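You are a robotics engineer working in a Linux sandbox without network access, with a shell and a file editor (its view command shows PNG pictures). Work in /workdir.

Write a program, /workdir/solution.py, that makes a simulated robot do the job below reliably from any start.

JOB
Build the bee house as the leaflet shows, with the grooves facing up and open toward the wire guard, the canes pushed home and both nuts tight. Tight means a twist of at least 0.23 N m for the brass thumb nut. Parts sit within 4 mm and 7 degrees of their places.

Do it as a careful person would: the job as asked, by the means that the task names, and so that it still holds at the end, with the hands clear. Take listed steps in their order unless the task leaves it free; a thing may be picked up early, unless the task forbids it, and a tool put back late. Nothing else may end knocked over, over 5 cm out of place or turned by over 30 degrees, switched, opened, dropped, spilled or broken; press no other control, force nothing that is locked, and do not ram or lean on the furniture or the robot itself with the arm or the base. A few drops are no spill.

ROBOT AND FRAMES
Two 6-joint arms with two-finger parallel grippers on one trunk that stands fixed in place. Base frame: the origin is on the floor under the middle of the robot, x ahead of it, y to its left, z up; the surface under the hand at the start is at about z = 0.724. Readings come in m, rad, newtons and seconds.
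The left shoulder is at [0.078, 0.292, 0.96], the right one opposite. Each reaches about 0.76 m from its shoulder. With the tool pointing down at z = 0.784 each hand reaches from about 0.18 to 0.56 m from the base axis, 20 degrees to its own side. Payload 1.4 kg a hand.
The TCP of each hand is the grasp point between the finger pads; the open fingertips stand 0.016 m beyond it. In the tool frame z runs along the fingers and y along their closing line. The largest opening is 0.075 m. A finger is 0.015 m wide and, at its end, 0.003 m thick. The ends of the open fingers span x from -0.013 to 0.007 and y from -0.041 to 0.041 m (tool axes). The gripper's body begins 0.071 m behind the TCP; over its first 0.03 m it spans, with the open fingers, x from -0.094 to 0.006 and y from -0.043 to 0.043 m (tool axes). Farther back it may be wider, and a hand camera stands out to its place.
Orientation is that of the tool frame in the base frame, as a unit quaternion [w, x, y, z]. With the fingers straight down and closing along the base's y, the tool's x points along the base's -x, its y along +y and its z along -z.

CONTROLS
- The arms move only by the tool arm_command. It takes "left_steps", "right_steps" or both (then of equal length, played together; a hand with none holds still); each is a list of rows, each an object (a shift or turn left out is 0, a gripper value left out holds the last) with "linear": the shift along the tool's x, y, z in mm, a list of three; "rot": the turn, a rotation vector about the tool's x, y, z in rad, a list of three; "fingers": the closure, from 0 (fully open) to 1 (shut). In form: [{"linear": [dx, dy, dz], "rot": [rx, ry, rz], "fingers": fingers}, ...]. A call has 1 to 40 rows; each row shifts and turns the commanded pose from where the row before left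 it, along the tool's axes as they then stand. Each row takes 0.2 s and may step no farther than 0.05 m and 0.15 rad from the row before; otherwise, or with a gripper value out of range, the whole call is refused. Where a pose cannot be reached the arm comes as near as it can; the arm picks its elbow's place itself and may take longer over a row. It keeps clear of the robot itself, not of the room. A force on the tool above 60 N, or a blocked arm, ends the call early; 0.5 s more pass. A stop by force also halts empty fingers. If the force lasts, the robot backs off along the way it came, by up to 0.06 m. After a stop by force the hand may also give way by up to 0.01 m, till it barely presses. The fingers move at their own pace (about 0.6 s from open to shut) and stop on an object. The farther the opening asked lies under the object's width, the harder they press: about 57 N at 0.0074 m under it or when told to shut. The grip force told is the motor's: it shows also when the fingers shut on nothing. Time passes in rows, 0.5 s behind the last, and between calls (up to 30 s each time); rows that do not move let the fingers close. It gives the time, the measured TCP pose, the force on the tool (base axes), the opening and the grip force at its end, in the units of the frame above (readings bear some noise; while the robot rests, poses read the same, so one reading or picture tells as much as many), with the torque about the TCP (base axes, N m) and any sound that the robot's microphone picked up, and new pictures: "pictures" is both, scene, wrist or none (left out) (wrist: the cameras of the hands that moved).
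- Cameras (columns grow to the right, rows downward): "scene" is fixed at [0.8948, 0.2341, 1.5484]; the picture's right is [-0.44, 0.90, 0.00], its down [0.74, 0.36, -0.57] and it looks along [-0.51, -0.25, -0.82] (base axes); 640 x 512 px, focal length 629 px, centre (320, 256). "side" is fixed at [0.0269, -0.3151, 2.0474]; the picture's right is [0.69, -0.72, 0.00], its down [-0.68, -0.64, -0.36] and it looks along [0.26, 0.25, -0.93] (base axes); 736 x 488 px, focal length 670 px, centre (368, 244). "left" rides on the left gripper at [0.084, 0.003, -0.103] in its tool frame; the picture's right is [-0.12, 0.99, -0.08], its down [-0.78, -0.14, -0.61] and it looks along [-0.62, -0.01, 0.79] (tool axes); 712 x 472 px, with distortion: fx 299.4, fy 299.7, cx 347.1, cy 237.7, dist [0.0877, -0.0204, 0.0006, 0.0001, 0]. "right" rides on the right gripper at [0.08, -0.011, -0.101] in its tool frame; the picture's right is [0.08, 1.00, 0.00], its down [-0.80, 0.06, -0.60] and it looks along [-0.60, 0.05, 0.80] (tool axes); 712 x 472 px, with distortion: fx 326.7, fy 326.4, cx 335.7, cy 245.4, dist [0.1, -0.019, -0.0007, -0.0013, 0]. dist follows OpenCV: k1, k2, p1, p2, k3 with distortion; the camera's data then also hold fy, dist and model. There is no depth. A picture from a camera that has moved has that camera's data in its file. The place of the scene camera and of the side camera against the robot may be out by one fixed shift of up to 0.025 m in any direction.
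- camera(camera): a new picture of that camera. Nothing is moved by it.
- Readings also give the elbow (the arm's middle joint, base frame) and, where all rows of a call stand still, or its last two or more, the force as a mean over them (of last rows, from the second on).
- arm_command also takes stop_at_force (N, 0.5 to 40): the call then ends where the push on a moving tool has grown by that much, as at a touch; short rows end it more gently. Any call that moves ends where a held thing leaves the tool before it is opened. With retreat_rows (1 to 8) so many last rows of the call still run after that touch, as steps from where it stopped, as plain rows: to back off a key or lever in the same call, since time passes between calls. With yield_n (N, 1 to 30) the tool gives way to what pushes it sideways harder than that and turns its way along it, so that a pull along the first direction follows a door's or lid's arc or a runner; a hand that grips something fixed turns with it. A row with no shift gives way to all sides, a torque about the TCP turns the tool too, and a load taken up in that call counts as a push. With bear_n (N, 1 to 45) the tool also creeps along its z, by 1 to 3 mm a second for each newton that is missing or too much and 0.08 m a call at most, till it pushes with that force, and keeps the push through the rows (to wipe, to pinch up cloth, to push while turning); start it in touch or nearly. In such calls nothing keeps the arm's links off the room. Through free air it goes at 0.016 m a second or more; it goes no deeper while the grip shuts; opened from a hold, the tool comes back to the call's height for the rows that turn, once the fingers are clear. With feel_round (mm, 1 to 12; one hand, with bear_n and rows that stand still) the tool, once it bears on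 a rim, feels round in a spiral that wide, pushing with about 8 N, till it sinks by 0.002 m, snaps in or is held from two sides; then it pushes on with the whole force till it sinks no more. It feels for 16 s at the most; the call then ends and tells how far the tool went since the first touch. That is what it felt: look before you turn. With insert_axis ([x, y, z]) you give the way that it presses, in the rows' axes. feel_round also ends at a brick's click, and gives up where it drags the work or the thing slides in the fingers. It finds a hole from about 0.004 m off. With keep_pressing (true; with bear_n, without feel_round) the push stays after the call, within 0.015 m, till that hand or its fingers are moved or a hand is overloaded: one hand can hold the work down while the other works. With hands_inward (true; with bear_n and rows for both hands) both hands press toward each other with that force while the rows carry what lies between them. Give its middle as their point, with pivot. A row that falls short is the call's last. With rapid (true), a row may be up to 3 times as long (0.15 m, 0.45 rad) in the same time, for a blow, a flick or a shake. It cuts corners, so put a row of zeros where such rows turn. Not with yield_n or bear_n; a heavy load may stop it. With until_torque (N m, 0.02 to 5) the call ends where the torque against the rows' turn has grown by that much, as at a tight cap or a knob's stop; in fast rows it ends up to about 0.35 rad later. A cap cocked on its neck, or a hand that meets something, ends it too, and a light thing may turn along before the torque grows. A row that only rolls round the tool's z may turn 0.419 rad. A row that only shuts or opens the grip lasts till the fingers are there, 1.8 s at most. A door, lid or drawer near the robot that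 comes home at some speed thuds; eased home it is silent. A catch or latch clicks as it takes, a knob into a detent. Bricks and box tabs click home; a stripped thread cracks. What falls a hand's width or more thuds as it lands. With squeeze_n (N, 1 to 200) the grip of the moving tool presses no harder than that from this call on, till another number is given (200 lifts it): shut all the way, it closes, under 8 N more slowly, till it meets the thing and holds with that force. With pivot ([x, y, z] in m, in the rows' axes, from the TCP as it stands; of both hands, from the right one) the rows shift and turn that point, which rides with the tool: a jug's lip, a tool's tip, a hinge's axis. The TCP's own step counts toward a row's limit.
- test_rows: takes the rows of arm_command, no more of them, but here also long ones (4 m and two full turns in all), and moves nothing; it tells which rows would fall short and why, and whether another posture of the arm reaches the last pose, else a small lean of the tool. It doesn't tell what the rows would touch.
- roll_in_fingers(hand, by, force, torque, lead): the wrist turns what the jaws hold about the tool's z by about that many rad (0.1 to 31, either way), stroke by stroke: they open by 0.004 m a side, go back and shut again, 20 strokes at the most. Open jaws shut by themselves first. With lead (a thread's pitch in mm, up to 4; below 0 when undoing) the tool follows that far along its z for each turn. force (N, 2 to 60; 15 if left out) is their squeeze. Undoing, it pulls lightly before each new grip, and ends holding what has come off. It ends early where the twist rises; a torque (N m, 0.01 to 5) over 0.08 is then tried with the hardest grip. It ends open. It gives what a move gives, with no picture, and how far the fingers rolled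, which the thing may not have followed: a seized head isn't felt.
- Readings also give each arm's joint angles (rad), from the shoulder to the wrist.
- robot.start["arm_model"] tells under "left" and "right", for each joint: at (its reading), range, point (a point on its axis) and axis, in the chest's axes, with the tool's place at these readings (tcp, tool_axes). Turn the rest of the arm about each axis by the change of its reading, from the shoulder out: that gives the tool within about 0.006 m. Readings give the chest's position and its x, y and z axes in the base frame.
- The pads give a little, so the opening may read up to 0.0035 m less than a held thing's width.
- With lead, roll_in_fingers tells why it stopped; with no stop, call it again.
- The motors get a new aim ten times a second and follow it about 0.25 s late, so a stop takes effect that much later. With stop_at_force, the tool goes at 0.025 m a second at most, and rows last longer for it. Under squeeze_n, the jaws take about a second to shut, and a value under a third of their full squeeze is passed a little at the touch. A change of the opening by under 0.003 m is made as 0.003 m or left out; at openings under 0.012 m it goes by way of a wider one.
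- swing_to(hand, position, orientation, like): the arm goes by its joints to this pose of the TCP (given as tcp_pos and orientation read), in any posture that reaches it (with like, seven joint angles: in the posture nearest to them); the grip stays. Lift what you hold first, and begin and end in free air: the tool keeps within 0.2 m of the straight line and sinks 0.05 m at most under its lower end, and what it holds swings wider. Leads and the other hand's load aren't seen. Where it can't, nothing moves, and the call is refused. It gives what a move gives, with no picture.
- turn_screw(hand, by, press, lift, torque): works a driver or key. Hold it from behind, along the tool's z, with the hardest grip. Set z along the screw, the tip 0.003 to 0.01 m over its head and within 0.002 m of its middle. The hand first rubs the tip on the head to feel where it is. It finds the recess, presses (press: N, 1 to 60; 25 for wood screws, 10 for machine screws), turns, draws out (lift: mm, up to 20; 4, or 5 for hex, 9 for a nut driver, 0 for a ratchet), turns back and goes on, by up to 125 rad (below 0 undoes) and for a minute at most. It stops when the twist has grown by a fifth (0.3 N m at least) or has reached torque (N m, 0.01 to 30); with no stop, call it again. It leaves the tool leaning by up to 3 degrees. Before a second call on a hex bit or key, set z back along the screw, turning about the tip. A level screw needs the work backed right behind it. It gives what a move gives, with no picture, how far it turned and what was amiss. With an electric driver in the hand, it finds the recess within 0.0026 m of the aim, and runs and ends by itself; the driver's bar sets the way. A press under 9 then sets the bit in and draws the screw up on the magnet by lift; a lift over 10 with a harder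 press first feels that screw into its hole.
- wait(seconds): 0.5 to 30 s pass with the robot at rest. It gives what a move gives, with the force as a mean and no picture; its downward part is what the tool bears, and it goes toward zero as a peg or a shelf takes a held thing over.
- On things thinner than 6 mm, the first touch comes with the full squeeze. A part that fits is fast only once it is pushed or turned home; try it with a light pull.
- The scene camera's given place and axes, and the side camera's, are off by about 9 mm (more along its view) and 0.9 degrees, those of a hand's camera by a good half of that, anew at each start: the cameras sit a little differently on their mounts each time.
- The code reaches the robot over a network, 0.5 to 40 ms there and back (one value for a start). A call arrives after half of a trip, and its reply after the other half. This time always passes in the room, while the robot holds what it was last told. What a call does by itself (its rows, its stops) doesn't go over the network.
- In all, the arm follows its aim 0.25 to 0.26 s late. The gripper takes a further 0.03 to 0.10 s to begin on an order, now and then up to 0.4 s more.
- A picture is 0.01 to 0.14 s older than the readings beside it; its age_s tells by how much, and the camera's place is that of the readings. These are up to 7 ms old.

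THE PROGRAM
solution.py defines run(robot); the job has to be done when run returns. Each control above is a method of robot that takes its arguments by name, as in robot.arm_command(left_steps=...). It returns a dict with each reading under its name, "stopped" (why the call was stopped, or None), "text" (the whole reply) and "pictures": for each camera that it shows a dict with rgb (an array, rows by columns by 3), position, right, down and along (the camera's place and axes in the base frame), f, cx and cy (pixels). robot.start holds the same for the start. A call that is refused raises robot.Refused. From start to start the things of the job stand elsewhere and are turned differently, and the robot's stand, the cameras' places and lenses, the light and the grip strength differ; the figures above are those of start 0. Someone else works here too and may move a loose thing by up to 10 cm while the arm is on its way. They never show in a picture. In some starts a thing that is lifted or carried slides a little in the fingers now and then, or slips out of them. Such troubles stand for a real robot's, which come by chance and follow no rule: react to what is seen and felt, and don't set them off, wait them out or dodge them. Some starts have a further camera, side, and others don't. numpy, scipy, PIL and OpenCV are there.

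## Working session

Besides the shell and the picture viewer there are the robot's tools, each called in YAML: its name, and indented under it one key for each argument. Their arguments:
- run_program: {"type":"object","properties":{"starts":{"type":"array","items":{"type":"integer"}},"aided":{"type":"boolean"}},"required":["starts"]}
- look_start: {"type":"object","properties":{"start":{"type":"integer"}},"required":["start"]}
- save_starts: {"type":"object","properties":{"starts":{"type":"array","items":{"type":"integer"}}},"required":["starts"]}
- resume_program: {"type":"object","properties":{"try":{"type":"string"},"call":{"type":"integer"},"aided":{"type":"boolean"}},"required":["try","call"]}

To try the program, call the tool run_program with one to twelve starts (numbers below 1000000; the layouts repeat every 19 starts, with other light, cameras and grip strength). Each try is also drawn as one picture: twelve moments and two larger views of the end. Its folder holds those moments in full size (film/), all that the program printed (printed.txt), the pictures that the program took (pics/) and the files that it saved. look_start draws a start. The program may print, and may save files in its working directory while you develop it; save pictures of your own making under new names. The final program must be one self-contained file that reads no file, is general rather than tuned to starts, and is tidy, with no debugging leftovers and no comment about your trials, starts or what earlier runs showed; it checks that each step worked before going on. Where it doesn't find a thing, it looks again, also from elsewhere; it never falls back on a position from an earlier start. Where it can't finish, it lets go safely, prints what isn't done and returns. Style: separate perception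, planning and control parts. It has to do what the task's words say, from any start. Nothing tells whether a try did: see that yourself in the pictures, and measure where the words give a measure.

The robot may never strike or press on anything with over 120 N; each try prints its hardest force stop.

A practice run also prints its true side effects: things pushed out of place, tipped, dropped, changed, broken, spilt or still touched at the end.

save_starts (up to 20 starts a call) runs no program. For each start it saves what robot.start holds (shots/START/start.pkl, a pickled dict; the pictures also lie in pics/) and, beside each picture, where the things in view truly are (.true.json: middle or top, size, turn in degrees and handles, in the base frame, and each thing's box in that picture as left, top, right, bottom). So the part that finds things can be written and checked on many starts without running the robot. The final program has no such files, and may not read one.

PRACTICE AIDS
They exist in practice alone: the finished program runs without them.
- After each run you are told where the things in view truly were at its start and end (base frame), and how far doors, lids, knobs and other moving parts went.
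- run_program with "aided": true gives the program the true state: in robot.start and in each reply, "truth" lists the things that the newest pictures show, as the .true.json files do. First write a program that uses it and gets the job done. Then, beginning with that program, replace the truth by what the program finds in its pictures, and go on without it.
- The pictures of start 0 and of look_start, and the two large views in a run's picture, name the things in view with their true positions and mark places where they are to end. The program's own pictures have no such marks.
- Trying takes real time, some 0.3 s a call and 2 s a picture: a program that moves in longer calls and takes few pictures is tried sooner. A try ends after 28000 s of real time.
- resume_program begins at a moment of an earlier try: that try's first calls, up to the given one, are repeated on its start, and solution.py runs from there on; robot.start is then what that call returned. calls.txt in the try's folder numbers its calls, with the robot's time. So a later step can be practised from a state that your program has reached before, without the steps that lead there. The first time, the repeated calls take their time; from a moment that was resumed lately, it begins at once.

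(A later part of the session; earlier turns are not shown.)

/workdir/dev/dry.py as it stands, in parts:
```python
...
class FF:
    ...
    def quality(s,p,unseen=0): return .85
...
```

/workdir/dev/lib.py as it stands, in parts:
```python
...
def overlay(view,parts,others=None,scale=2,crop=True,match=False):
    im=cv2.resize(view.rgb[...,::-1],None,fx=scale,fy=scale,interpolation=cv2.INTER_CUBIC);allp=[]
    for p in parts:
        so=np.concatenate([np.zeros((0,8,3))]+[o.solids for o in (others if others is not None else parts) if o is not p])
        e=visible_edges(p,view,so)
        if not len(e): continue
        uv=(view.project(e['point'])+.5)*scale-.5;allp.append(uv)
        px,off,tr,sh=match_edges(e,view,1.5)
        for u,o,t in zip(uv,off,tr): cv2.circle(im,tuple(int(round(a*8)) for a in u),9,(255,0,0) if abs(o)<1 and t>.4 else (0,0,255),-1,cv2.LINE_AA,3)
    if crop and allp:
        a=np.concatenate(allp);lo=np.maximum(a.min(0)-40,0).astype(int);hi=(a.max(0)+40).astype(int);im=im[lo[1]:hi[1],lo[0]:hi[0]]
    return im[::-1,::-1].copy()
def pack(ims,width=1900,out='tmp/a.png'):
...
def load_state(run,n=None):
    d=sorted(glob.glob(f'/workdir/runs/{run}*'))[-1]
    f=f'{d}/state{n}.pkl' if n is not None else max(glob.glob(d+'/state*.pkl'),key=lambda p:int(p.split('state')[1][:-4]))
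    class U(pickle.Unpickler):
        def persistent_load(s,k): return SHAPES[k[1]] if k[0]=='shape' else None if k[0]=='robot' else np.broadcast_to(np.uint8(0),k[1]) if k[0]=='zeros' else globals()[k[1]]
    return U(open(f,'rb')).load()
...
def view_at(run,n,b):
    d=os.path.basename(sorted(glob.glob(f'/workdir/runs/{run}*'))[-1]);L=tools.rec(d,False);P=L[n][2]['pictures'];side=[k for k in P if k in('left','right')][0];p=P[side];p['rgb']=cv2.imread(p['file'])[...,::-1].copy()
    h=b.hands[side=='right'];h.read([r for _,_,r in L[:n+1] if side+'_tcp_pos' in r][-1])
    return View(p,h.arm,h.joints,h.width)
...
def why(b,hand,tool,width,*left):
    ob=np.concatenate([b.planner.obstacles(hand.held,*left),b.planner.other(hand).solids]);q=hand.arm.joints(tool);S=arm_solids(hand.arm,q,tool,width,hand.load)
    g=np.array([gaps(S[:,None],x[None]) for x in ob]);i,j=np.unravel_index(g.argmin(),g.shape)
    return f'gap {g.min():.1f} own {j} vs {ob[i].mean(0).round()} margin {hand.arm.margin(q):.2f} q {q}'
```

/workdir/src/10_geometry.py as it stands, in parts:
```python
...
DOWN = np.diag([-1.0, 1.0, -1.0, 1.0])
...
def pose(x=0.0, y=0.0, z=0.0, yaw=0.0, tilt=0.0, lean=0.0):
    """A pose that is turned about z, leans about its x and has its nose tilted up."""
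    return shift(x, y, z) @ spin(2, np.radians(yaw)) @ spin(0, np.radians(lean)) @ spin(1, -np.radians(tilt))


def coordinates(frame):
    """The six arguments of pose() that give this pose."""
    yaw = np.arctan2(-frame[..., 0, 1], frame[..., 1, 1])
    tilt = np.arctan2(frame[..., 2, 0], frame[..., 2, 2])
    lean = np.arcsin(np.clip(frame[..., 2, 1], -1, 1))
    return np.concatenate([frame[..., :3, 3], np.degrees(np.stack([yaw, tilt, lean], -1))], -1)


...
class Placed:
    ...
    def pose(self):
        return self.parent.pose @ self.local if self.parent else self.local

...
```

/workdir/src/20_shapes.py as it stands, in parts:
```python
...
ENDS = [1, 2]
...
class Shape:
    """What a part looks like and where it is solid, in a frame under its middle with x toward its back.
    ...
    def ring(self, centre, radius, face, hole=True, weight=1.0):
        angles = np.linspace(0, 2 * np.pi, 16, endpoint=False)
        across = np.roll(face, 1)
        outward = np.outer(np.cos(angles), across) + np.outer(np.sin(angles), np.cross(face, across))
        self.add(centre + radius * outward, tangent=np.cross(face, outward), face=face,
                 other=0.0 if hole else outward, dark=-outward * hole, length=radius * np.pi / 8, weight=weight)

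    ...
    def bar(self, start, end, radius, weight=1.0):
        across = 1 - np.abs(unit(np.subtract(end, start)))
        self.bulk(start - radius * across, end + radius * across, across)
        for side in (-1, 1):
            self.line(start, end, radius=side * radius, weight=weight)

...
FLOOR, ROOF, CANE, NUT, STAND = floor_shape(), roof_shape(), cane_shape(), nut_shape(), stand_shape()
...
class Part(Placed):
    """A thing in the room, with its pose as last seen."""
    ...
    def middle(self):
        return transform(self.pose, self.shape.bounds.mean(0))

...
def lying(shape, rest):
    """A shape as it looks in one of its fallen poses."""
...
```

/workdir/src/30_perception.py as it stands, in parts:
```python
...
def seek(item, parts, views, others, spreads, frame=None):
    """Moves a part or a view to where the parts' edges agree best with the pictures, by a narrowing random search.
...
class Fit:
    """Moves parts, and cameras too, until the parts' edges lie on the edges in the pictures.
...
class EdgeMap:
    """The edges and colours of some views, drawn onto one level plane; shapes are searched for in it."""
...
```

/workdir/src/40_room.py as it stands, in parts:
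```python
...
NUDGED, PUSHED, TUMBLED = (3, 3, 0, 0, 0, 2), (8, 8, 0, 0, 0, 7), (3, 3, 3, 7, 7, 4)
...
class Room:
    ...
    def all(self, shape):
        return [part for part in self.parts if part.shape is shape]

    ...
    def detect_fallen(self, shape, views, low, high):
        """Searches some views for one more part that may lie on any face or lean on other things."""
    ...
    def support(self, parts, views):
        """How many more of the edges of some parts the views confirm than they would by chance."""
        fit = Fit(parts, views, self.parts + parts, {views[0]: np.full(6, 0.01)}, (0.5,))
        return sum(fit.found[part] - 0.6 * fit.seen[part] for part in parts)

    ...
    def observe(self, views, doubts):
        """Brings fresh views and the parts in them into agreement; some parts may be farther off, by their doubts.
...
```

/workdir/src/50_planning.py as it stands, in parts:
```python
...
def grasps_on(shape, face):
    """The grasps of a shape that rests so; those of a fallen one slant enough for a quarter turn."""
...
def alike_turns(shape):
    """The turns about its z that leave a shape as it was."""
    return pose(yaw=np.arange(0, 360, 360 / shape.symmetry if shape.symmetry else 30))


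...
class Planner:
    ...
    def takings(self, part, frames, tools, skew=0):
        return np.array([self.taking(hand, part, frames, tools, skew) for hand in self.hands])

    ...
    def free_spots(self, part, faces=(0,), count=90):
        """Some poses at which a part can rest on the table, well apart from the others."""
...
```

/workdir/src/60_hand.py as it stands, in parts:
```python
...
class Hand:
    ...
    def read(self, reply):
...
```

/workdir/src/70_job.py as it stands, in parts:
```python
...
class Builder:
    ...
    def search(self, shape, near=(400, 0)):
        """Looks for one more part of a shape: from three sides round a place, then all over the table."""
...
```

```bash
cd /workdir && sed -n 88,100p src/20_shapes.py; sed -n '/^def nut_shape/,/^def /p' src/20_shapes.py; sed -n '/^def lying/,/^def /p' src/20_shapes.py; ./tr 067_start166 | grep -v "worth\|trim" | awk '$1>=331' | grep "look" | cut -c1-150 | head -12; ./ov 067_start166 0.5 o0333_l o0334_l o0335_l o0336_l o0357_l o0358_l
```

```text
        self.bulk(start - radius * across, end + radius * across, across)
        for side in (-1, 1):
            self.line(start, end, radius=side * radius, weight=weight)

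    def may_lie(self, *leans):
        """Adds the poses in which the shape rests when it has fallen: on both its ends, then leaning so."""
        for turn in [pose(tilt=90), pose(tilt=-90), *pose(lean=np.array(leans))]:
            points = transform(turn, corners(*self.bounds))
            self.rests.append(shift(*-points.mean(0)[:2], -points[:, 2].min()) @ turn)

    @cached_property
    def bounds(self):
        return np.array([self.boxes[:, 0].min(0), self.boxes[:, 1].max(0)])
def nut_shape():
    shape = Shape("nut", 26.2, symmetry=0, hue=(0, 0.5))
    shape.bar((0, 0, 0), (0, 0, 15.8), 7.3)
    shape.bar((0, 0, 15.8), (0, 0, 26.2), 11.8)
    shape.ring((0, 0, 26.2), 11.7, Z, hole=False)
    shape.ring((0, 0, 26.2), 3.15, Z, weight=2.0)
    shape.ring((0, 0, 15.8), 11.8, -Z, hole=False, weight=0.4)
    shape.ring((0, 0, 0), 7.3, -Z, hole=False)
    shape.ring((0, 0, 0), 3.15, -Z, weight=2.0)
    shape.may_lie(180)
    return shape


def plate_shape(name, half_length, half_width, height):
def lying(shape, rest):
    """A shape as it looks in one of its fallen poses."""
    edges = Part(shape, rest).edges
    upper = (np.maximum(edges["face"], edges["other"])[:, 2] > 0.5) | (edges["radius"] != 0)
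    turned = Shape(shape.name, np.median(edges["point"][upper & (np.abs(edges["tangent"][:, 2]) < 0.1), 2]), hue=shape.hue)
    turned.edges = edges
    return turned


def assembly(base, parts):
331     look l [-1.3 -0.22 0.74] r [1.8 0.04 0.84] *flor:0.78/57 *roof:0.77/597 nuut:0.12/28 wack:0.93/115 wird:0.58/33
332     look l [-1.7 -1.4 -1.5] *nuut:0.07/58 nuut:0.78/50
333     look l [-1.4 -0.97 -1.4] *nuut:0.08/59 nuut:0.78/50
334     look l [-0.48 0.05 -0.33] nuut:0.80/54
335     look l [-0.77 0.19 -0.42] nuut:0.82/52 flor:0.69/65 roof:0.66/35 wird:0.68/51
336     look l [-0.19 -0.12 -0.75] flor:0.69/113 roof:0.80/117 nuut:0.80/48 wird:0.73/57 shll:0.55/48
337     look l [-0.18 -0.99 -0.89] nuut:0.84/42
338     look l [-0.15 -0.13 0.07] nuut:0.81/44
339     look l [0.00 -0.00 -0.00]
340     look l [0.45 0.73 -0.48] roof:0.72/220 flor:0.73/98 nuut:0.80/55 shll:0.76/48 wird:0.80/46
341     look l [-0.21 0.74 -0.49] roof:0.87/173 flor:0.78/115 shll:0.70/56 wird:0.78/44 loll:0.84/38
342     look l [-0.58 -1.2 0.53] roof:0.74/216 flor:0.68/139 shll:0.51/55 loll:0.68/48 wird:0.60/53
```

View /workdir/tmp/a.png

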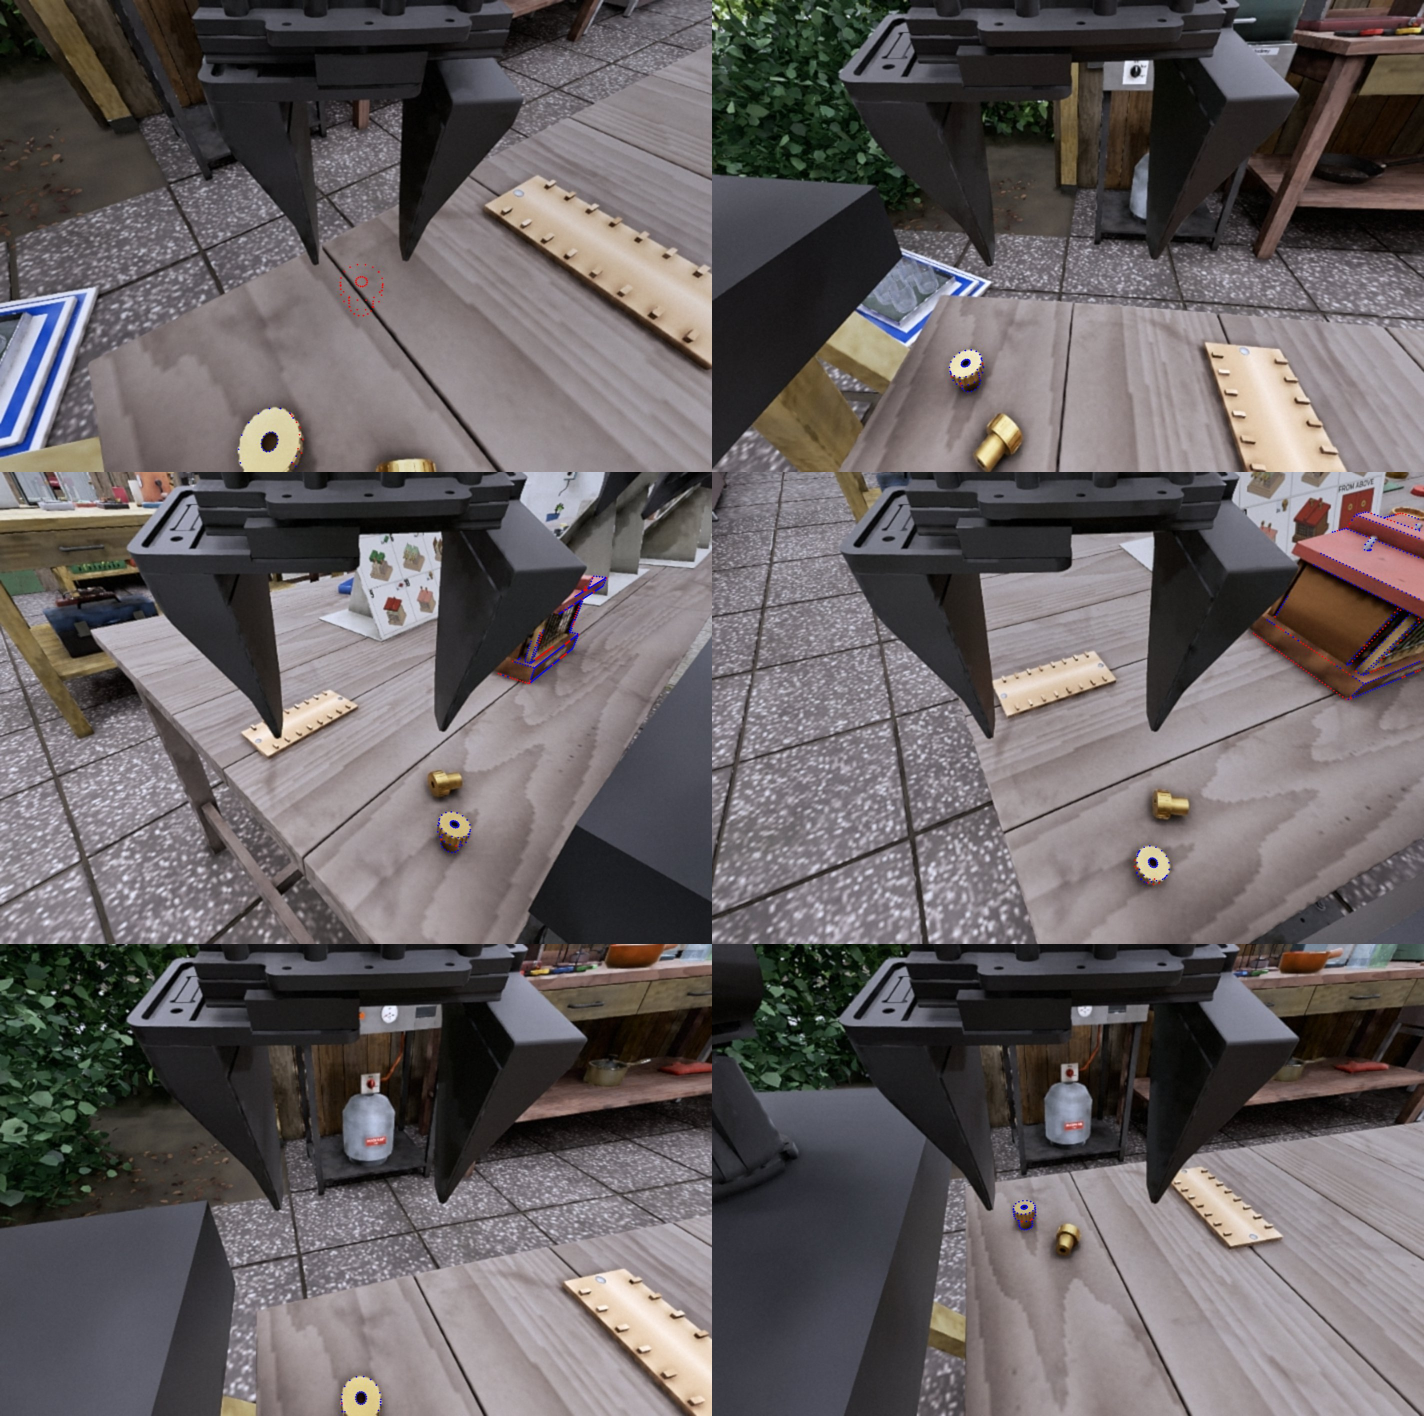

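```bash
cd /workdir && cat src/30_perception.py
```

```text
# =============================================================================
# Perception: pictures, edge fitting and searching
# =============================================================================

def camera_pose(picture):
    axes = np.column_stack([picture["right"], picture["down"], picture["along"]])
    return rigid(Rotation.from_matrix(axes).as_matrix(), 1000 * np.asarray(picture["position"]))


def sample(image, pixels):
    pixels = pixels.astype(np.float32)
    flat = pixels.reshape(len(pixels), -1, 2)
    return cv2.remap(image, flat, None, cv2.INTER_LINEAR).reshape(pixels.shape[:-1] + image.shape[2:])


def blocked(planes, eye, points, margin):
    """Which points lie behind one of the solids with these face planes, grown by the margin."""
    if not len(points):
        return np.zeros(0, bool)
    hull = np.r_[[eye], corners(points.min(0), points.max(0))]
    planes = planes[(planes[..., :3] @ hull.T + planes[..., 3:] < margin).any(2).all(1)]
    start = (planes[..., :3] @ eye + planes[..., 3] - margin)[..., None]
    end = planes[..., :3] @ points.T + planes[..., 3:] - margin
    with np.errstate(divide="ignore", invalid="ignore"):
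        crossing = start / (start - end)
    enter = np.where(start > 0, np.where(end < 0, crossing, 2.0), 0.0).max(1)
    leave = np.where((start <= 0) & (end > 0), crossing, 1.0).min(1)
    return (enter < leave).any(0)


def edge_field(colours):
    """Edge direction (as a doubled angle) and brightness slope, both levelling off at strong edges, and hue."""
    scale = 1 / (cv2.blur(colours[..., 0], (3, 3)) + 40)[..., None]
    dx, dy = (cv2.Sobel(colours, -1, *order, scale=0.125) * scale for order in ((0, 1), (1, 0)))
    xx, xy, yy = (np.einsum("ijk,ijk->ij", a, b) for a, b in ((dx, dx), (dx, dy), (dy, dy)))
    energy = xx + yy + 0.045 ** 2
    return np.dstack([(xx - yy) / energy, 2 * xy / energy, dx[..., 0] / energy ** 0.5, dy[..., 0] / energy ** 0.5,
                      colours[..., 1:] * scale])


class View(Placed):
    """A picture of a wrist camera, with the pose of the camera and the gripper in front of it."""

    def __init__(self, picture, arm, joints, width, other_arm=NO_SOLIDS):
        super().__init__(arm.tool(joints) @ arm.mount())
        self.rgb, self.arm, self.joints = np.asarray(picture["rgb"], np.uint8), arm, joints
        self.gripper, self.other_arm = face_planes(gripper_solids(width)), face_planes(other_arm)
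        self.chest = face_planes(CHEST_SOLID[None])
        self.focal = picture["f"]
        self.matrix = np.array([[self.focal, 0, picture["cx"]], [0, picture.get("fy", self.focal), picture["cy"]],
                                [0, 0, 1.0]])
        self.distortion = np.array(picture.get("dist", np.zeros(5)), float)
        self.bracket = inverse(arm.nominal_tool(joints)) @ camera_pose(picture)

    @property
    def eye(self):
        return self.pose[:3, 3]

    @property
    def robot(self):
        """The face planes of those parts of the robot that may be in the picture."""
        return np.concatenate([self.gripper @ self.arm.mount() @ inverse(self.pose), self.other_arm, self.chest])

    def project(self, points):
        """Pixels of points; those that the camera cannot see land outside the picture."""
        local = transform(inverse(self.pose), points)
        depth = np.maximum(local[..., 2], 1.0)
        x, y = local[..., 0] / depth, local[..., 1] / depth
        k1, k2, p1, p2, k3 = self.distortion
        square = x * x + y * y
        bounded = np.minimum(square, 2.5)
        radial = 1 + bounded * (k1 + bounded * (k2 + bounded * k3))
        bent = np.stack([x * radial + 2 * p1 * x * y + p2 * (square + 2 * x * x),
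                         y * radial + 2 * p2 * x * y + p1 * (square + 2 * y * y)], -1)
        pixels = bent * np.diag(self.matrix)[:2] + self.matrix[:2, 2]
        return np.where(((local[..., 2] > 20) & (square < 2.5))[..., None], pixels, -100.0)

    def inside(self, pixels, border=3):
        return ((pixels > border) & (pixels < np.array(self.rgb.shape[1::-1]) - 1 - border)).all(-1)

    def shows(self, points, hiders):
        hidden = blocked(np.concatenate([self.robot, hiders]), self.eye, points, 0.7)
        return self.inside(self.project(points)) & ~hidden

    def rays(self, pixels):
        """Directions of pixels in the camera's frame, with a depth of one."""
        flat = cv2.undistortPointsIter(np.reshape(pixels, (-1, 1, 2)).astype(float), self.matrix, self.distortion,
                                       None, None, (cv2.TERM_CRITERIA_COUNT, 12, 0))
        return np.column_stack([flat[:, 0], np.ones(len(flat))])

    @cached_property
    def colours(self):
        """Brightness and two colour differences, lightly smoothed."""
        mix = np.float32([[0.3, 0.5, 0.2], [0.9, -0.9, 0], [0.45, 0.45, -0.9]])
        return cv2.GaussianBlur(self.rgb.astype(np.float32) @ mix.T, (0, 0), 0.6)

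    @cached_property
    def field(self):
        return cv2.GaussianBlur(edge_field(self.colours)[..., :4], (0, 0), 1.2)

    @cached_property
    def clear(self):
        """Mask of the pixels that the gripper leaves free."""
        mask = np.ones(self.rgb.shape[:2], np.uint8)
        rows, columns = np.mgrid[:mask.shape[0]:4, :mask.shape[1]:4]
        far = transform(self.pose, 1000 * self.rays(np.stack([columns, rows], -1)))
        free = ~blocked(self.robot, self.eye, far, 2.0)
        return cv2.resize(free.reshape(rows.shape).astype(np.uint8), mask.shape[::-1], interpolation=cv2.INTER_NEAREST)


def visible_edges(part, view, hiders):
    """The edge samples of a part that a view shows."""
    edges = part.edges
    sight = unit(view.eye - edges["point"])
    edges["point"] += edges["radius"][:, None] * unit(np.cross(edges["tangent"], sight))
    facing = np.maximum(dot(edges["face"], sight), dot(edges["other"], sight))
    shown = (facing > np.where(edges["dark"].any(1), 0.17, 0.02)) | (edges["radius"] != 0)
    shown &= (np.abs(dot(edges["tangent"], sight)) < 0.985) & view.inside(view.project(edges["point"]))
    edges = edges[shown]
    for planes, margin in ((part.planes, -0.2), (view.robot, 0.7), (hiders, 0.7)):
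        edges = edges[~blocked(planes, view.eye, edges["point"], margin)]
    return edges


def match_edges(edges, view, reach):
    """For each edge sample the picture's best edge within reach (px): its pixel, offset, trust and share."""
    pixels = view.project(edges["point"])
    along = (view.project(edges["point"] + 0.1 * edges["tangent"]) - pixels) * 10
    share = edges["weight"] * np.minimum(1.0, norm(along) * edges["length"] / 3)
    along = unit(along)
    across = along[:, ::-1] * [1, -1]
    polarity = np.sign(dot(view.project(edges["point"] + 0.1 * edges["dark"]) - pixels, across))
    offsets = np.arange(-reach - 1.5, reach + 1.6, 0.5)
    grid = pixels[:, None, None] + offsets[:, None, None] * across[:, None, None] \
        + np.array([-1.0, 0, 1])[:, None] * along[:, None, None]
    patch = sample(view.colours, grid)
    profile = patch.mean(2)
    slope = (profile[:, 3:] - profile[:, :-3]) / 1.5
    drift = norm(patch[:, :, 2] - patch[:, :, 0]) / 2
    strength = norm(slope) * (slope[..., 0] * polarity[:, None] <= 0)
    offsets = (offsets[3:] + offsets[:-3])[1:-1] / 2
    before, peak, after = strength[:, :-2], strength[:, 1:-1], strength[:, 2:]
    contrast = np.maximum(peak - drift[:, 2:-3], 0) / (profile[:, 2:-3, 0] + 40)
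    trust = (peak >= before) * (peak > after) * contrast ** 2 / (contrast ** 2 + 0.025 ** 2)
    best = np.arange(len(edges)), np.argmax(trust * contrast ** 0.3 * np.exp(-(offsets / reach) ** 2), 1)
    bend = np.minimum(before[best] - 2 * peak[best] + after[best], -1e-6)
    offset = offsets[best[1]] + np.clip(0.25 * (before[best] - after[best]) / bend, -0.25, 0.25)
    return pixels + offset[:, None] * across, offset, trust[best], share


def seek(item, parts, views, others, spreads, frame=None):
    """Moves a part or a view to where the parts' edges agree best with the pictures, by a narrowing random search.

    The spreads of the search are taken in the given frame, else in that of the part or view.
    """
    chance, scale = np.random.default_rng(0), np.r_[spreads[:3], np.radians(spreads[3:])]
    frame, samples = item.pose if frame is None else frame, []
    for view in views:
        edges = np.concatenate([visible_edges(part, view, face_planes(solids_of(others, part))) for part in parts])
        share = np.cumsum(edges["weight"] * edges["length"] / norm(edges["point"] - view.eye) ** 2)
        if len(edges) > 5:
            samples.append((view, edges[np.searchsorted(share, (np.arange(160) + 0.5) / 160 * share[-1])]))
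    best = np.zeros((1, 6))
    for count, width in ((900, 1.0), (25, 0.25), (15, 0.1)):
        steps = np.r_[best, (best + width * chance.normal(size=(count, *best.shape)) * (scale > 0)).reshape(-1, 6)]
        moves = frame @ twist(steps * scale * (-1 if item in views else 1)) @ inverse(frame)
        score = -0.004 * dot(steps, steps)
        for view, edges in samples:
            start = view.project(edges["point"])
            u, v = unit(view.project(edges["point"] + 0.1 * edges["tangent"]) - start).T
            dark = np.sign(dot(view.project(edges["point"] + 0.1 * edges["dark"]) - start, np.c_[-v, u]))
            plain = 1 - 0.6 * np.abs(dark)
            pattern = np.c_[plain * (u * u - v * v), -2 * plain * u * v, -0.8 * dark * u, 0.8 * dark * v]
            score += dot(sample(view.field, view.project(transform(moves, edges["point"]))), pattern).mean(1)
        best = steps[np.argsort(-score)[:16]]
    frame = inverse(item.pose) @ frame
    item.local = item.local @ twist(untwist(frame @ twist(best[0] * scale) @ inverse(frame)))


class Fit:
    """Moves parts, and cameras too, until the parts' edges lie on the edges in the pictures.

    `spreads` tells for each part or view that may move how far it may be (mm and degrees, in its own
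    frame) from its present pose, or from that in `priors`; `others` are the parts that may hide them.
    """

    def __init__(self, parts, views, others, spreads, reaches=(4, 3, 2, 1, 0.5, 0.5), priors=None):
        self.parts, self.views, self.others = parts, views, others
        self.free = list(spreads)
        self.priors = [priors[item] if priors else item.local for item in self.free]
        self.stiffness = np.concatenate([np.r_[s[:3], np.radians(s[3:])] for s in spreads.values()]) ** -2.0
        for reach in reaches:
            self.improve(reach)

    def block(self, item):
        index = self.free.index(item)
        return slice(6 * index, 6 * index + 6)

    def improve(self, reach):
        table = [np.zeros((0, len(self.stiffness) + 3))]
        self.seen = dict.fromkeys(self.parts, 0.0)
        self.found = dict.fromkeys(self.parts, 0.0)
        for part in self.parts:
            hiders = face_planes(solids_of(self.others, part))
            for view in self.views:
                edges = visible_edges(part, view, hiders)
                if not len(edges):
                    continue
                sight = edges["point"] - view.eye
                span = np.clip(np.ceil(2 * reach * view.focal / np.median(norm(sight))) / 2, 1.5, 16)
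                pixels, offset, trust, share = match_edges(edges, view, span)
                normal = unit(np.cross(rotate(view.pose, view.rays(pixels)), edges["tangent"]))
                normal *= (view.focal / dot(sight, view.pose[:3, 2]))[:, None]
                row = np.zeros((len(edges), len(self.stiffness)))
                for item, sign in ((part, 1), (part.parent, 1), (view, -1)):
                    if item in self.free:
                        back = inverse(item.pose)
                        local, lever = rotate(back, normal), transform(back, edges["point"])
                        row[:, self.block(item)] += sign * np.c_[local, np.cross(lever, local)]
                table.append(np.column_stack([row, dot(normal, sight), trust * share, np.full(len(row), span)]))
                self.seen[part] += share.sum()
                self.found[part] += np.sum(share * trust * np.exp(-(offset / 1.2) ** 4))
        table = np.concatenate(table)
        rows, (errors, weights, spans) = table[:, :-3], table[:, -3:].T
        moved = np.concatenate([untwist(inverse(prior) @ item.local) for prior, item in zip(self.priors, self.free)])
        step = np.zeros(len(moved))
        for scale in np.outer([1.0, 0.6, 0.4, 0.35], spans):
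            weighted = rows.T * (weights / (1 + ((errors + rows @ step) / scale) ** 2) ** 2 / np.maximum(scale, 0.8) ** 2)
            self.covariance = np.linalg.inv(weighted @ rows + np.diag(self.stiffness))
            step = -self.covariance @ (weighted @ errors + self.stiffness * moved)
        for item in self.free:
            item.local = item.local @ twist(step[self.block(item)])

    def quality(self, part, unseen=0.0):
        """The share of the visible edges of a part, and of what it carries, that the pictures confirm."""
        family = [other for other in self.parts if part in (other, other.parent)]
        return (sum(map(self.found.get, family)) + 5 * unseen) / (sum(map(self.seen.get, family)) + 5)


class EdgeMap:
    """The edges and colours of some views, drawn onto one level plane; shapes are searched for in it."""

    CELL, RIM = 1.5, 85

    def __init__(self, views, height, low, high):
        self.origin = np.asarray(low, float)
        self.size = np.ceil((np.asarray(high) - low) / self.CELL).astype(int)
        xs, ys = (np.float32(start + self.CELL * np.arange(-self.RIM, count + self.RIM))
                  for start, count in zip(self.origin, self.size))
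        plane = np.array([[0, self.CELL, xs[0]], [self.CELL, 0, ys[0]], [0, 0, height], [0, 0, 1]])
        total = np.zeros((len(xs), len(ys), 6), np.float32)
        weight = np.full(total.shape[:2], 0.1, np.float32)
        for view in views:
            pixels, _ = cv2.initUndistortRectifyMap(view.matrix, view.distortion, np.eye(3),
                                                    np.linalg.inv(inverse(view.pose)[:3] @ plane),
                                                    weight.shape[::-1], cv2.CV_32FC2)
            (x, y, z), (a, b, c) = view.eye.tolist(), view.pose[:3, 2].tolist()
            square = (xs[:, None] - x) ** 2 + (ys - y) ** 2 + float(height - z) ** 2
            depth = a * (xs[:, None] - x) + b * (ys - y) + c * float(height - z)
            usable = (3.5 * depth * np.abs(depth) > square) * sample(view.clear, pixels)
            share = np.clip(float(view.focal * (z - height)) / square, 0, 0.8) ** 2 * cv2.erode(usable, np.ones((5, 5)))
            total += share[..., None] * edge_field(sample(view.colours, pixels))
            weight += share
        field = total / weight[..., None]
        angles = np.radians(np.arange(24, dtype=np.float32) * 15)
        plain = [field[..., 0] * np.cos(2 * a) + field[..., 1] * np.sin(2 * a) for a in angles[:12]]
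        signed = [0.4 * plain[i % 12] - 0.8 * (field[..., 2] * np.cos(a) + field[..., 3] * np.sin(a))
                  for i, a in enumerate(angles)]
        self.layers = [np.round(60 * layer).astype(np.int16) for layer in plain + signed]
        self.hues = field[..., 4:] - cv2.blur(field[..., 4:], (150, 150))

    def search(self, shape):
        """The places (x, y, yaw, score) of a shape whose level lies in this plane, the likeliest first."""
        edges = shape.edges
        edges = edges[(np.abs(edges["point"][:, 2] - shape.level) < 1) & (np.abs(edges["tangent"][:, 2]) < 0.1)]
        share = np.cumsum(edges["weight"] * edges["length"])
        edges = edges[np.searchsorted(share, (np.arange(140) + 0.5) / 140 * share[-1])]
        signed = edges["dark"].any(1)
        across = np.where(signed[:, None], edges["dark"], np.cross(edges["tangent"], Z))
        facing = np.degrees(np.arctan2(across[:, 1], across[:, 0]))
        points = np.concatenate([edges["point"] + edges["radius"][:, None] * across, 0.92 * edges["point"][::3]])
        tint = np.round(60 * np.clip(8 * self.hues @ np.float32(shape.hue), -1, 1)).astype(np.int16)
        yaws = np.arange(0, 360 / shape.symmetry, 170 / norm(points[:, :2]).max()) if shape.symmetry else [0.0]
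        best, best_yaw = np.zeros(self.size, np.int16), np.zeros(self.size, np.float32)
        for yaw in yaws:
            cells = np.round(rotate(pose(yaw=yaw), points)[:, :2] / self.CELL).astype(int) + self.RIM
            sector = np.round((facing + yaw) / 15).astype(int)
            layers = [self.layers[index] for index in np.where(signed, 12 + sector % 24, sector % 12)]
            score = np.zeros(self.size, np.int16)
            for (i, j), layer in itertools.zip_longest(cells, layers, fillvalue=tint):
                score += layer[i:i + self.size[0], j:j + self.size[1]]
            best_yaw[score > best] = yaw
            np.maximum(best, score, out=best)
        peaks = np.argwhere((best == ndimage.maximum_filter(best, 9)) & (best > 1700))
        peaks = peaks[np.argsort(-best[tuple(peaks.T)])]
        return [(*(self.origin + self.CELL * peak), best_yaw[tuple(peak)], best[tuple(peak)] / 8400) for peak in peaks]
```

```bash
cd /workdir && cat > tmp/r166.py <<'E'
exec(open('dev/lib.py').read())
b=load_state('067_start166',358);P=b.planner
part=[p for p in b.room.all(NUT) if p.face][0]
print(part.face,coordinates(part.pose))
G=grasps_on(NUT,1);tools=G.tools
frames=part.pose@alike_turns(NUT)
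T=P.takings(part,frames,tools)
print(G.tilts)
for side in (0,1):
  for k in range(12):
    if np.isfinite(T[side,k]).any(): print(side,k,T[side,k])
up=P.free_spots(part)
U=P.takings(part,up,tools);print(len(up),'upright',U.min(1))
ly=P.free_spots(part,ENDS)
U=P.takings(part,ly,tools);print(len(ly),'lying',U.min(1))
for t in tools: print(coordinates(t@DOWN), why(b,b.hands[0],up[0]@t,40,part)[:60])
E
./py tmp/r166.py
```

```text
1 [ 260.79  317.2   725.73 -118.81   90.82   -1.54]
[-55. -50. -45. -30. -15.   0.  20.  35.  40.  45. -55. -50. -45. -30. -15.   0.  20.  35.  40.  45.]
90 upright [[ inf 9.52 0.12 0.01 0.01 0.01 0.01 0.01 0.01 0.01  inf 9.52 0.12 0.01 0.01 0.01 0.01 0.01 0.01 0.01]
 [ inf 9.53 0.12 0.02 0.01 0.01 0.02 0.03 0.05 0.07  inf 9.52 0.13 0.02 0.01 0.14 0.07 0.04 0.04 0.04]]
90 lying [[0.33 0.33 0.32  inf  inf  inf  inf  inf  inf  inf 0.38 0.43 0.45  inf  inf  inf  inf  inf  inf  inf]
 [0.49 0.41 0.37  inf  inf  inf  inf  inf  inf  inf 0.5  0.5  0.47  inf  inf  inf  inf  inf  inf  inf]]
[  7.37   0.    29.43  -0.   -55.     0.  ] gap -54.0 own 10 vs [315. -14. 772.] margin -0.65 q [ 0.83  
[  6.89   0.    30.11  -0.   -50.     0.  ] gap -61.2 own 10 vs [372. -14. 823.] margin -0.62 q [ 0.82  
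[  6.36   0.    30.67  -0.   -45.     0.  ] gap -66.6 own 10 vs [372. -14. 823.] margin -0.59 q [ 0.8   
[  4.5    0.    31.56  -0.   -30.     0.  ] gap -45.4 own 8 vs [379.  21. 801.] margin -0.55 q [ 0.76  0
[  2.33   0.    31.23  -0.   -15.     0.  ] gap -35.2 own 1 vs [436. -12. 771.] margin -0.55 q [ 0.71  0
[ 0.   0.  29.7 -0.   0.   0. ] gap -41.1 own 1 vs [436. -12. 771.] margin -0.59 q [ 0.66  1
[-3.08  0.   30.62 -0.   20.    0.  ] gap -20.9 own 1 vs [436. -12. 771.] margin -0.67 q [ 0.6   1
[-5.16  0.   29.96 -0.   35.    0.  ] gap -43.8 own 11 vs [615.  -9. 765.] margin -0.75 q [ 0.57  
[-5.79  0.   29.49 -0.   40.    0.  ] gap -45.0 own 9 vs [615.  -9. 765.] margin -0.78 q [ 0.56  1
[-6.36  0.   28.9  -0.   45.    0.  ] gap -57.3 own 9 vs [615.  -9. 765.] margin -0.81 q [ 0.55  1
[ -7.37   0.    29.43 180.   -55.     0.  ] gap -75.9 own 10 vs [615.  -9. 765.] margin -0.57 q [0.5  1.
[ -6.89   0.    30.11 180.   -50.     0.  ] gap -66.7 own 10 vs [650.  11. 798.] margin -0.50 q [0.51 1.
[ -6.36   0.    30.67 180.   -45.     0.  ] gap -59.4 own 10 vs [650.  11. 798.] margin -0.44 q [0.51 1.
[ -4.5    0.    31.56 180.   -30.     0.  ] gap -28.7 own 8 vs [615.  -9. 765.] margin -0.24 q [0.53 1.5
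[ -2.33   0.    31.23 180.   -15.     0.  ] gap -11.0 own 8 vs [615.  -9. 765.] margin -0.08 q [0.55 1.5
[  0.    0.   29.7 180.    0.    0. ] gap 7.0 own 7 vs [372. -14. 823.] margin -0.08 q [0.58 1.5  
[  3.08  -0.    30.62 180.    20.     0.  ] gap -25.0 own 11 vs [372. -14. 823.] margin 0.41 q [0.63 1.0
[  5.16  -0.    29.96 180.    35.     0.  ] gap -46.2 own 9 vs [372. -14. 823.] margin 0.60 q [0.68 0.86
[  5.79  -0.    29.49 180.    40.     0.  ] gap -38.4 own 9 vs [372. -14. 823.] margin 0.65 q [ 0.7   0.
[  6.36  -0.    28.9  180.    45.     0.  ] gap -41.3 own 9 vs [379.  21. 801.] margin 0.70 q [ 0.71  0.
```

```bash
cd /workdir && cat > tmp/d166.py <<'E'
exec(open('dev/lib.py').read())
VERBOSE=False
b=load_state('067_start166',331);R=b.room
gone=[p for p in R.all(NUT) if p.middle[1]>400][0];R.parts.remove(gone)
V=[]
for n in (334,335,336,337):
    v=view_at('067_start166',n,b);R.observe([v],{});V.append(v)
true=Part(NUT,pose(260.8,317.2,725.7,-118.8,90.8))
print(true.middle,true.pose[:3,2])
ims=[]
for vs in (V[:2],V[:3]):
    p=Part(NUT,true.pose);seek(p,[p],vs,R.parts,TUMBLED);f=Fit([p],vs,R.parts,{p:TUMBLED},(3,2,1,.5));print(f.quality(p),f.seen[p],coordinates(p.pose),R.support([p],vs))
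    area=(gone.middle[:2]-140,gone.middle[:2]+140)
    for face,rest in enumerate(NUT.rests):
        o=lying(NUT,rest) if face else NUT
        print(face,o.level,np.array(EdgeMap(vs,R.table+o.level,*area).search(o)[:4]).tolist())
pack([overlay(v,[p],scale=6) for v in V[:3]]+[overlay(v,R.all(NUT),scale=6) for v in V[:3]])
VERBOSE=True
print(R.detect_fallen(NUT,V[:3],*area))
E
./py tmp/d166.py | cut -c1-400 | sed 's/\([0-9]\.[0-9][0-9]\)[0-9]*/\1/g'
```

```text
[267.11 328.68 725.52] [ 0.48  0.88 -0.01]
0.63 89.97 [ 259.98  317.14  725.72 -119.89   90.45   -0.6 ] 8.08
0 26.2 [[229.77, 373.89, 0.0, 1.11], [169.77, 321.39, 0.0, 0.52], [421.77, 402.39, 0.0, 0.40], [411.27, 324.39, 0.0, 0.39]]
1 11.8 [[270.27, 327.39, 238.64, 0.83], [262.77, 330.39, 249.02, 0.83], [231.27, 376.89, 103.75, 0.71], [162.27, 360.39, 166.01, 0.69]]
2 11.8 [[262.77, 330.39, 72.63, 0.83], [231.27, 376.89, 290.52, 0.71], [162.27, 360.39, 145.26, 0.64], [165.27, 324.39, 103.75, 0.63]]
3 26.2 [[231.27, 373.89, 23.28, 0.74], [166.77, 357.39, 116.43, 0.51], [168.27, 322.89, 46.57, 0.51], [258.27, 349.89, 0.0, 0.45]]
0.59 139.28 [ 259.87  317.07  725.71 -119.8    90.66   -1.02] 2.96
0 26.2 [[229.77, 373.89, 0.0, 1.14], [259.77, 345.39, 0.0, 0.43], [165.27, 324.39, 0.0, 0.42], [265.77, 330.39, 0.0, 0.39]]
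1 11.8 [[265.77, 328.89, 238.64, 0.92], [162.27, 360.39, 166.01, 0.69], [234.27, 375.39, 290.52, 0.66], [426.27, 346.89, 93.38, 0.61]]
2 11.8 [[258.27, 328.89, 259.39, 0.83], [231.27, 375.39, 290.52, 0.65], [162.27, 360.39, 145.26, 0.64], [426.27, 351.39, 269.77, 0.61]]
3 26.2 [[229.77, 373.89, 0.0, 0.75], [166.77, 357.39, 116.43, 0.51], [259.77, 345.39, 0.0, 0.45], [165.27, 325.89, 279.45, 0.44]]Traceback (most recent call last):
  File "/workdir/tmp/d166.py", line 17, in <module>
    pack([overlay(v,[p],scale=6) for v in V[:3]]+[overlay(v,R.all(NUT),scale=6) for v in V[:3]])
          ~~~~~~~^^^^^^^^^^^^^^^
  File "<string>", line 12, in overlay
  File "/workdir/src/30_perception.py", line 123, in visible_edges
    edges = edges[~blocked(planes, view.eye, edges["point"], margin)]
                   ~~~~~~~^^^^^^^^^^^^^^^^^^^^^^^^^^^^^^^^^^^^^^^^^^
  File "/workdir/src/30_perception.py", line 23, in blocked
    planes = planes[(planes[..., :3] @ hull.T + planes[..., 3:] < margin).any(2).all(1)]
                     ~~~~~~~~~~~~~~~~~~~~~~~~~^~~~~~~~~~~~~~~~~
ValueError: operands could not be broadcast together with shapes (0,8,9) (0,8,0) 
```

View /workdir/tmp/a.png

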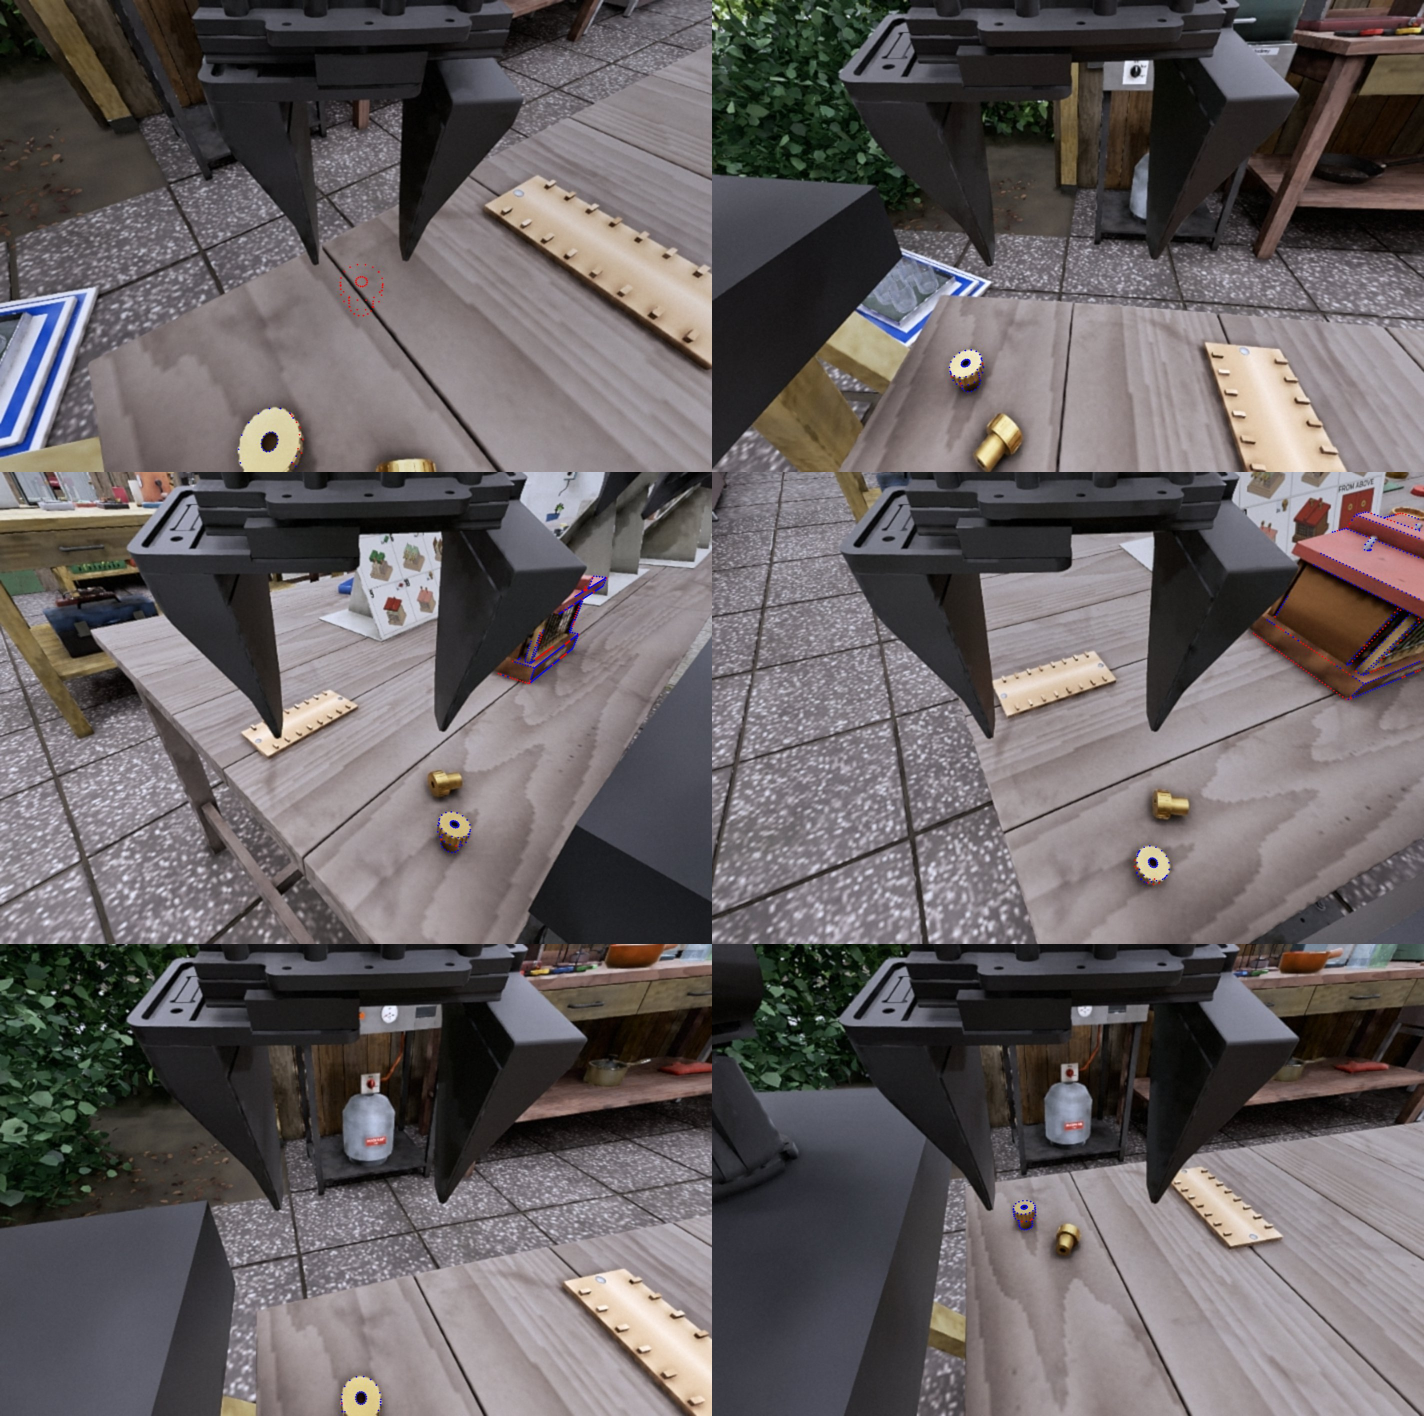

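```bash
cd /workdir && sed -i 's/e=visible_edges(p,view,so)/e=visible_edges(p,view,face_planes(so))/' dev/lib.py && ./py tmp/d166.py | tail -3 | cut -c1-200
```

```text
2 11.8 [[258.2748542061798, 328.8974039067203, 259.39666748046875, 0.8322619047619048], [231.27485420617978, 375.3974039067203, 290.5242919921875, 0.6516666666666666], [162.27485420617978, 360.3974039
3 26.2 [[229.77485420617978, 373.8974039067203, 0.0, 0.7548809523809524], [166.77485420617978, 357.3974039067203, 116.4383544921875, 0.5169047619047619], [259.7748542061798, 345.3974039067203, 0.0, 0.
[]
```

View /workdir/tmp/a.png

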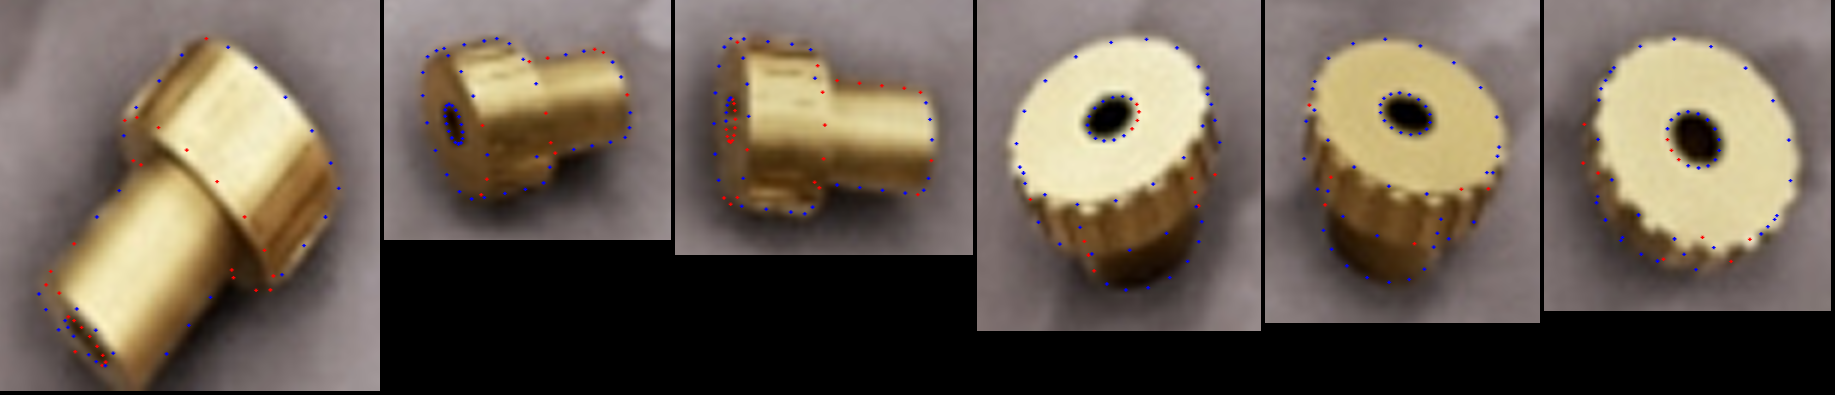

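```bash
cd /workdir && cat > tmp/d166b.py <<'E'
exec(open('dev/lib.py').read())
b=load_state('067_start166',331);R=b.room
gone=[p for p in R.all(NUT) if p.middle[1]>400][0];R.parts.remove(gone)
V=[]
for n in (334,335,336,337,338,354,355,356,358):
    v=view_at('067_start166',n,b);R.observe([v],{});V.append(v)
def nut(h,rb,rh,top=26.2,w=2.0):
    shape = Shape("nut", top, symmetry=0, hue=(0, 0.5))
    shape.bar((0, 0, 0), (0, 0, h), rb)
    shape.bar((0, 0, h), (0, 0, top), rh)
    shape.ring((0, 0, top), rh-.1, Z, hole=False)
    shape.ring((0, 0, top), 3.15, Z, weight=w)
    shape.ring((0, 0, h), rh, -Z, hole=False, weight=0.4)
    shape.ring((0, 0, 0), rb, -Z, hole=False)
    shape.ring((0, 0, 0), 3.15, -Z, weight=w)
    return shape
up=R.all(NUT)[0]
def score(sh):
    out=[]
    for fr in (pose(260,317.2,725.7,-119.8,90.5),up.pose):
        q=[]
        for v in V:
            p=Part(sh,fr);f=Fit([p],[v],[],{p:(2,2,2,2,2,2)},(2,1,.5,.5))
            if f.seen[p]>25:q.append(f.quality(p))
        out.append(np.mean(q))
    return np.array(out)
for a in [(15.8,7.3,11.8),(15,7.3,11.8),(14.2,7.3,11.8),(13.5,7.3,11.8),(14.2,7,11.8),(14.2,6.7,11.8),(14.2,7,11.5),(14.2,7,12.1),(14,7,11.8,26),(14,7,11.8,25.5),(14.5,7,11.8,26.6)]: print(a,score(nut(*a)).round(3).tolist())
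E
./py tmp/d166b.py; grep -n "13\.5\|26\.2\|15\.8" src/*.py | cut -c1-160
```

```text
(15.8, 7.3, 11.8) [0.622, 0.804]
(15, 7.3, 11.8) [0.64, 0.807]
(14.2, 7.3, 11.8) [0.632, 0.803]
(13.5, 7.3, 11.8) [0.611, 0.797]
(14.2, 7, 11.8) [0.635, 0.807]
(14.2, 6.7, 11.8) [0.642, 0.798]
(14.2, 7, 11.5) [0.633, 0.772]
(14.2, 7, 12.1) [0.625, 0.798]
(14, 7, 11.8, 26) [0.642, 0.804]
(14, 7, 11.8, 25.5) [0.641, 0.807]
(14.5, 7, 11.8, 26.6) [0.628, 0.807]
src/20_shapes.py:176:    shape.box((-81.4, -8.6, 12), (69.4, 8.6, 26.2))
src/20_shapes.py:183:    shape = Shape("nut", 26.2, symmetry=0, hue=(0, 0.5))
src/20_shapes.py:184:    shape.bar((0, 0, 0), (0, 0, 15.8), 7.3)
src/20_shapes.py:185:    shape.bar((0, 0, 15.8), (0, 0, 26.2), 11.8)
src/20_shapes.py:186:    shape.ring((0, 0, 26.2), 11.7, Z, hole=False)
src/20_shapes.py:187:    shape.ring((0, 0, 26.2), 3.15, Z, weight=2.0)
src/20_shapes.py:188:    shape.ring((0, 0, 15.8), 11.8, -Z, hole=False, weight=0.4)
src/50_planning.py:123:    NUT: Grasps(23.6, 40, [(0, 0, 13.5, 0)], range(0, 360, 10), (-42, -35, -25, -12, 0, 20, 40, 50, 56)),
```

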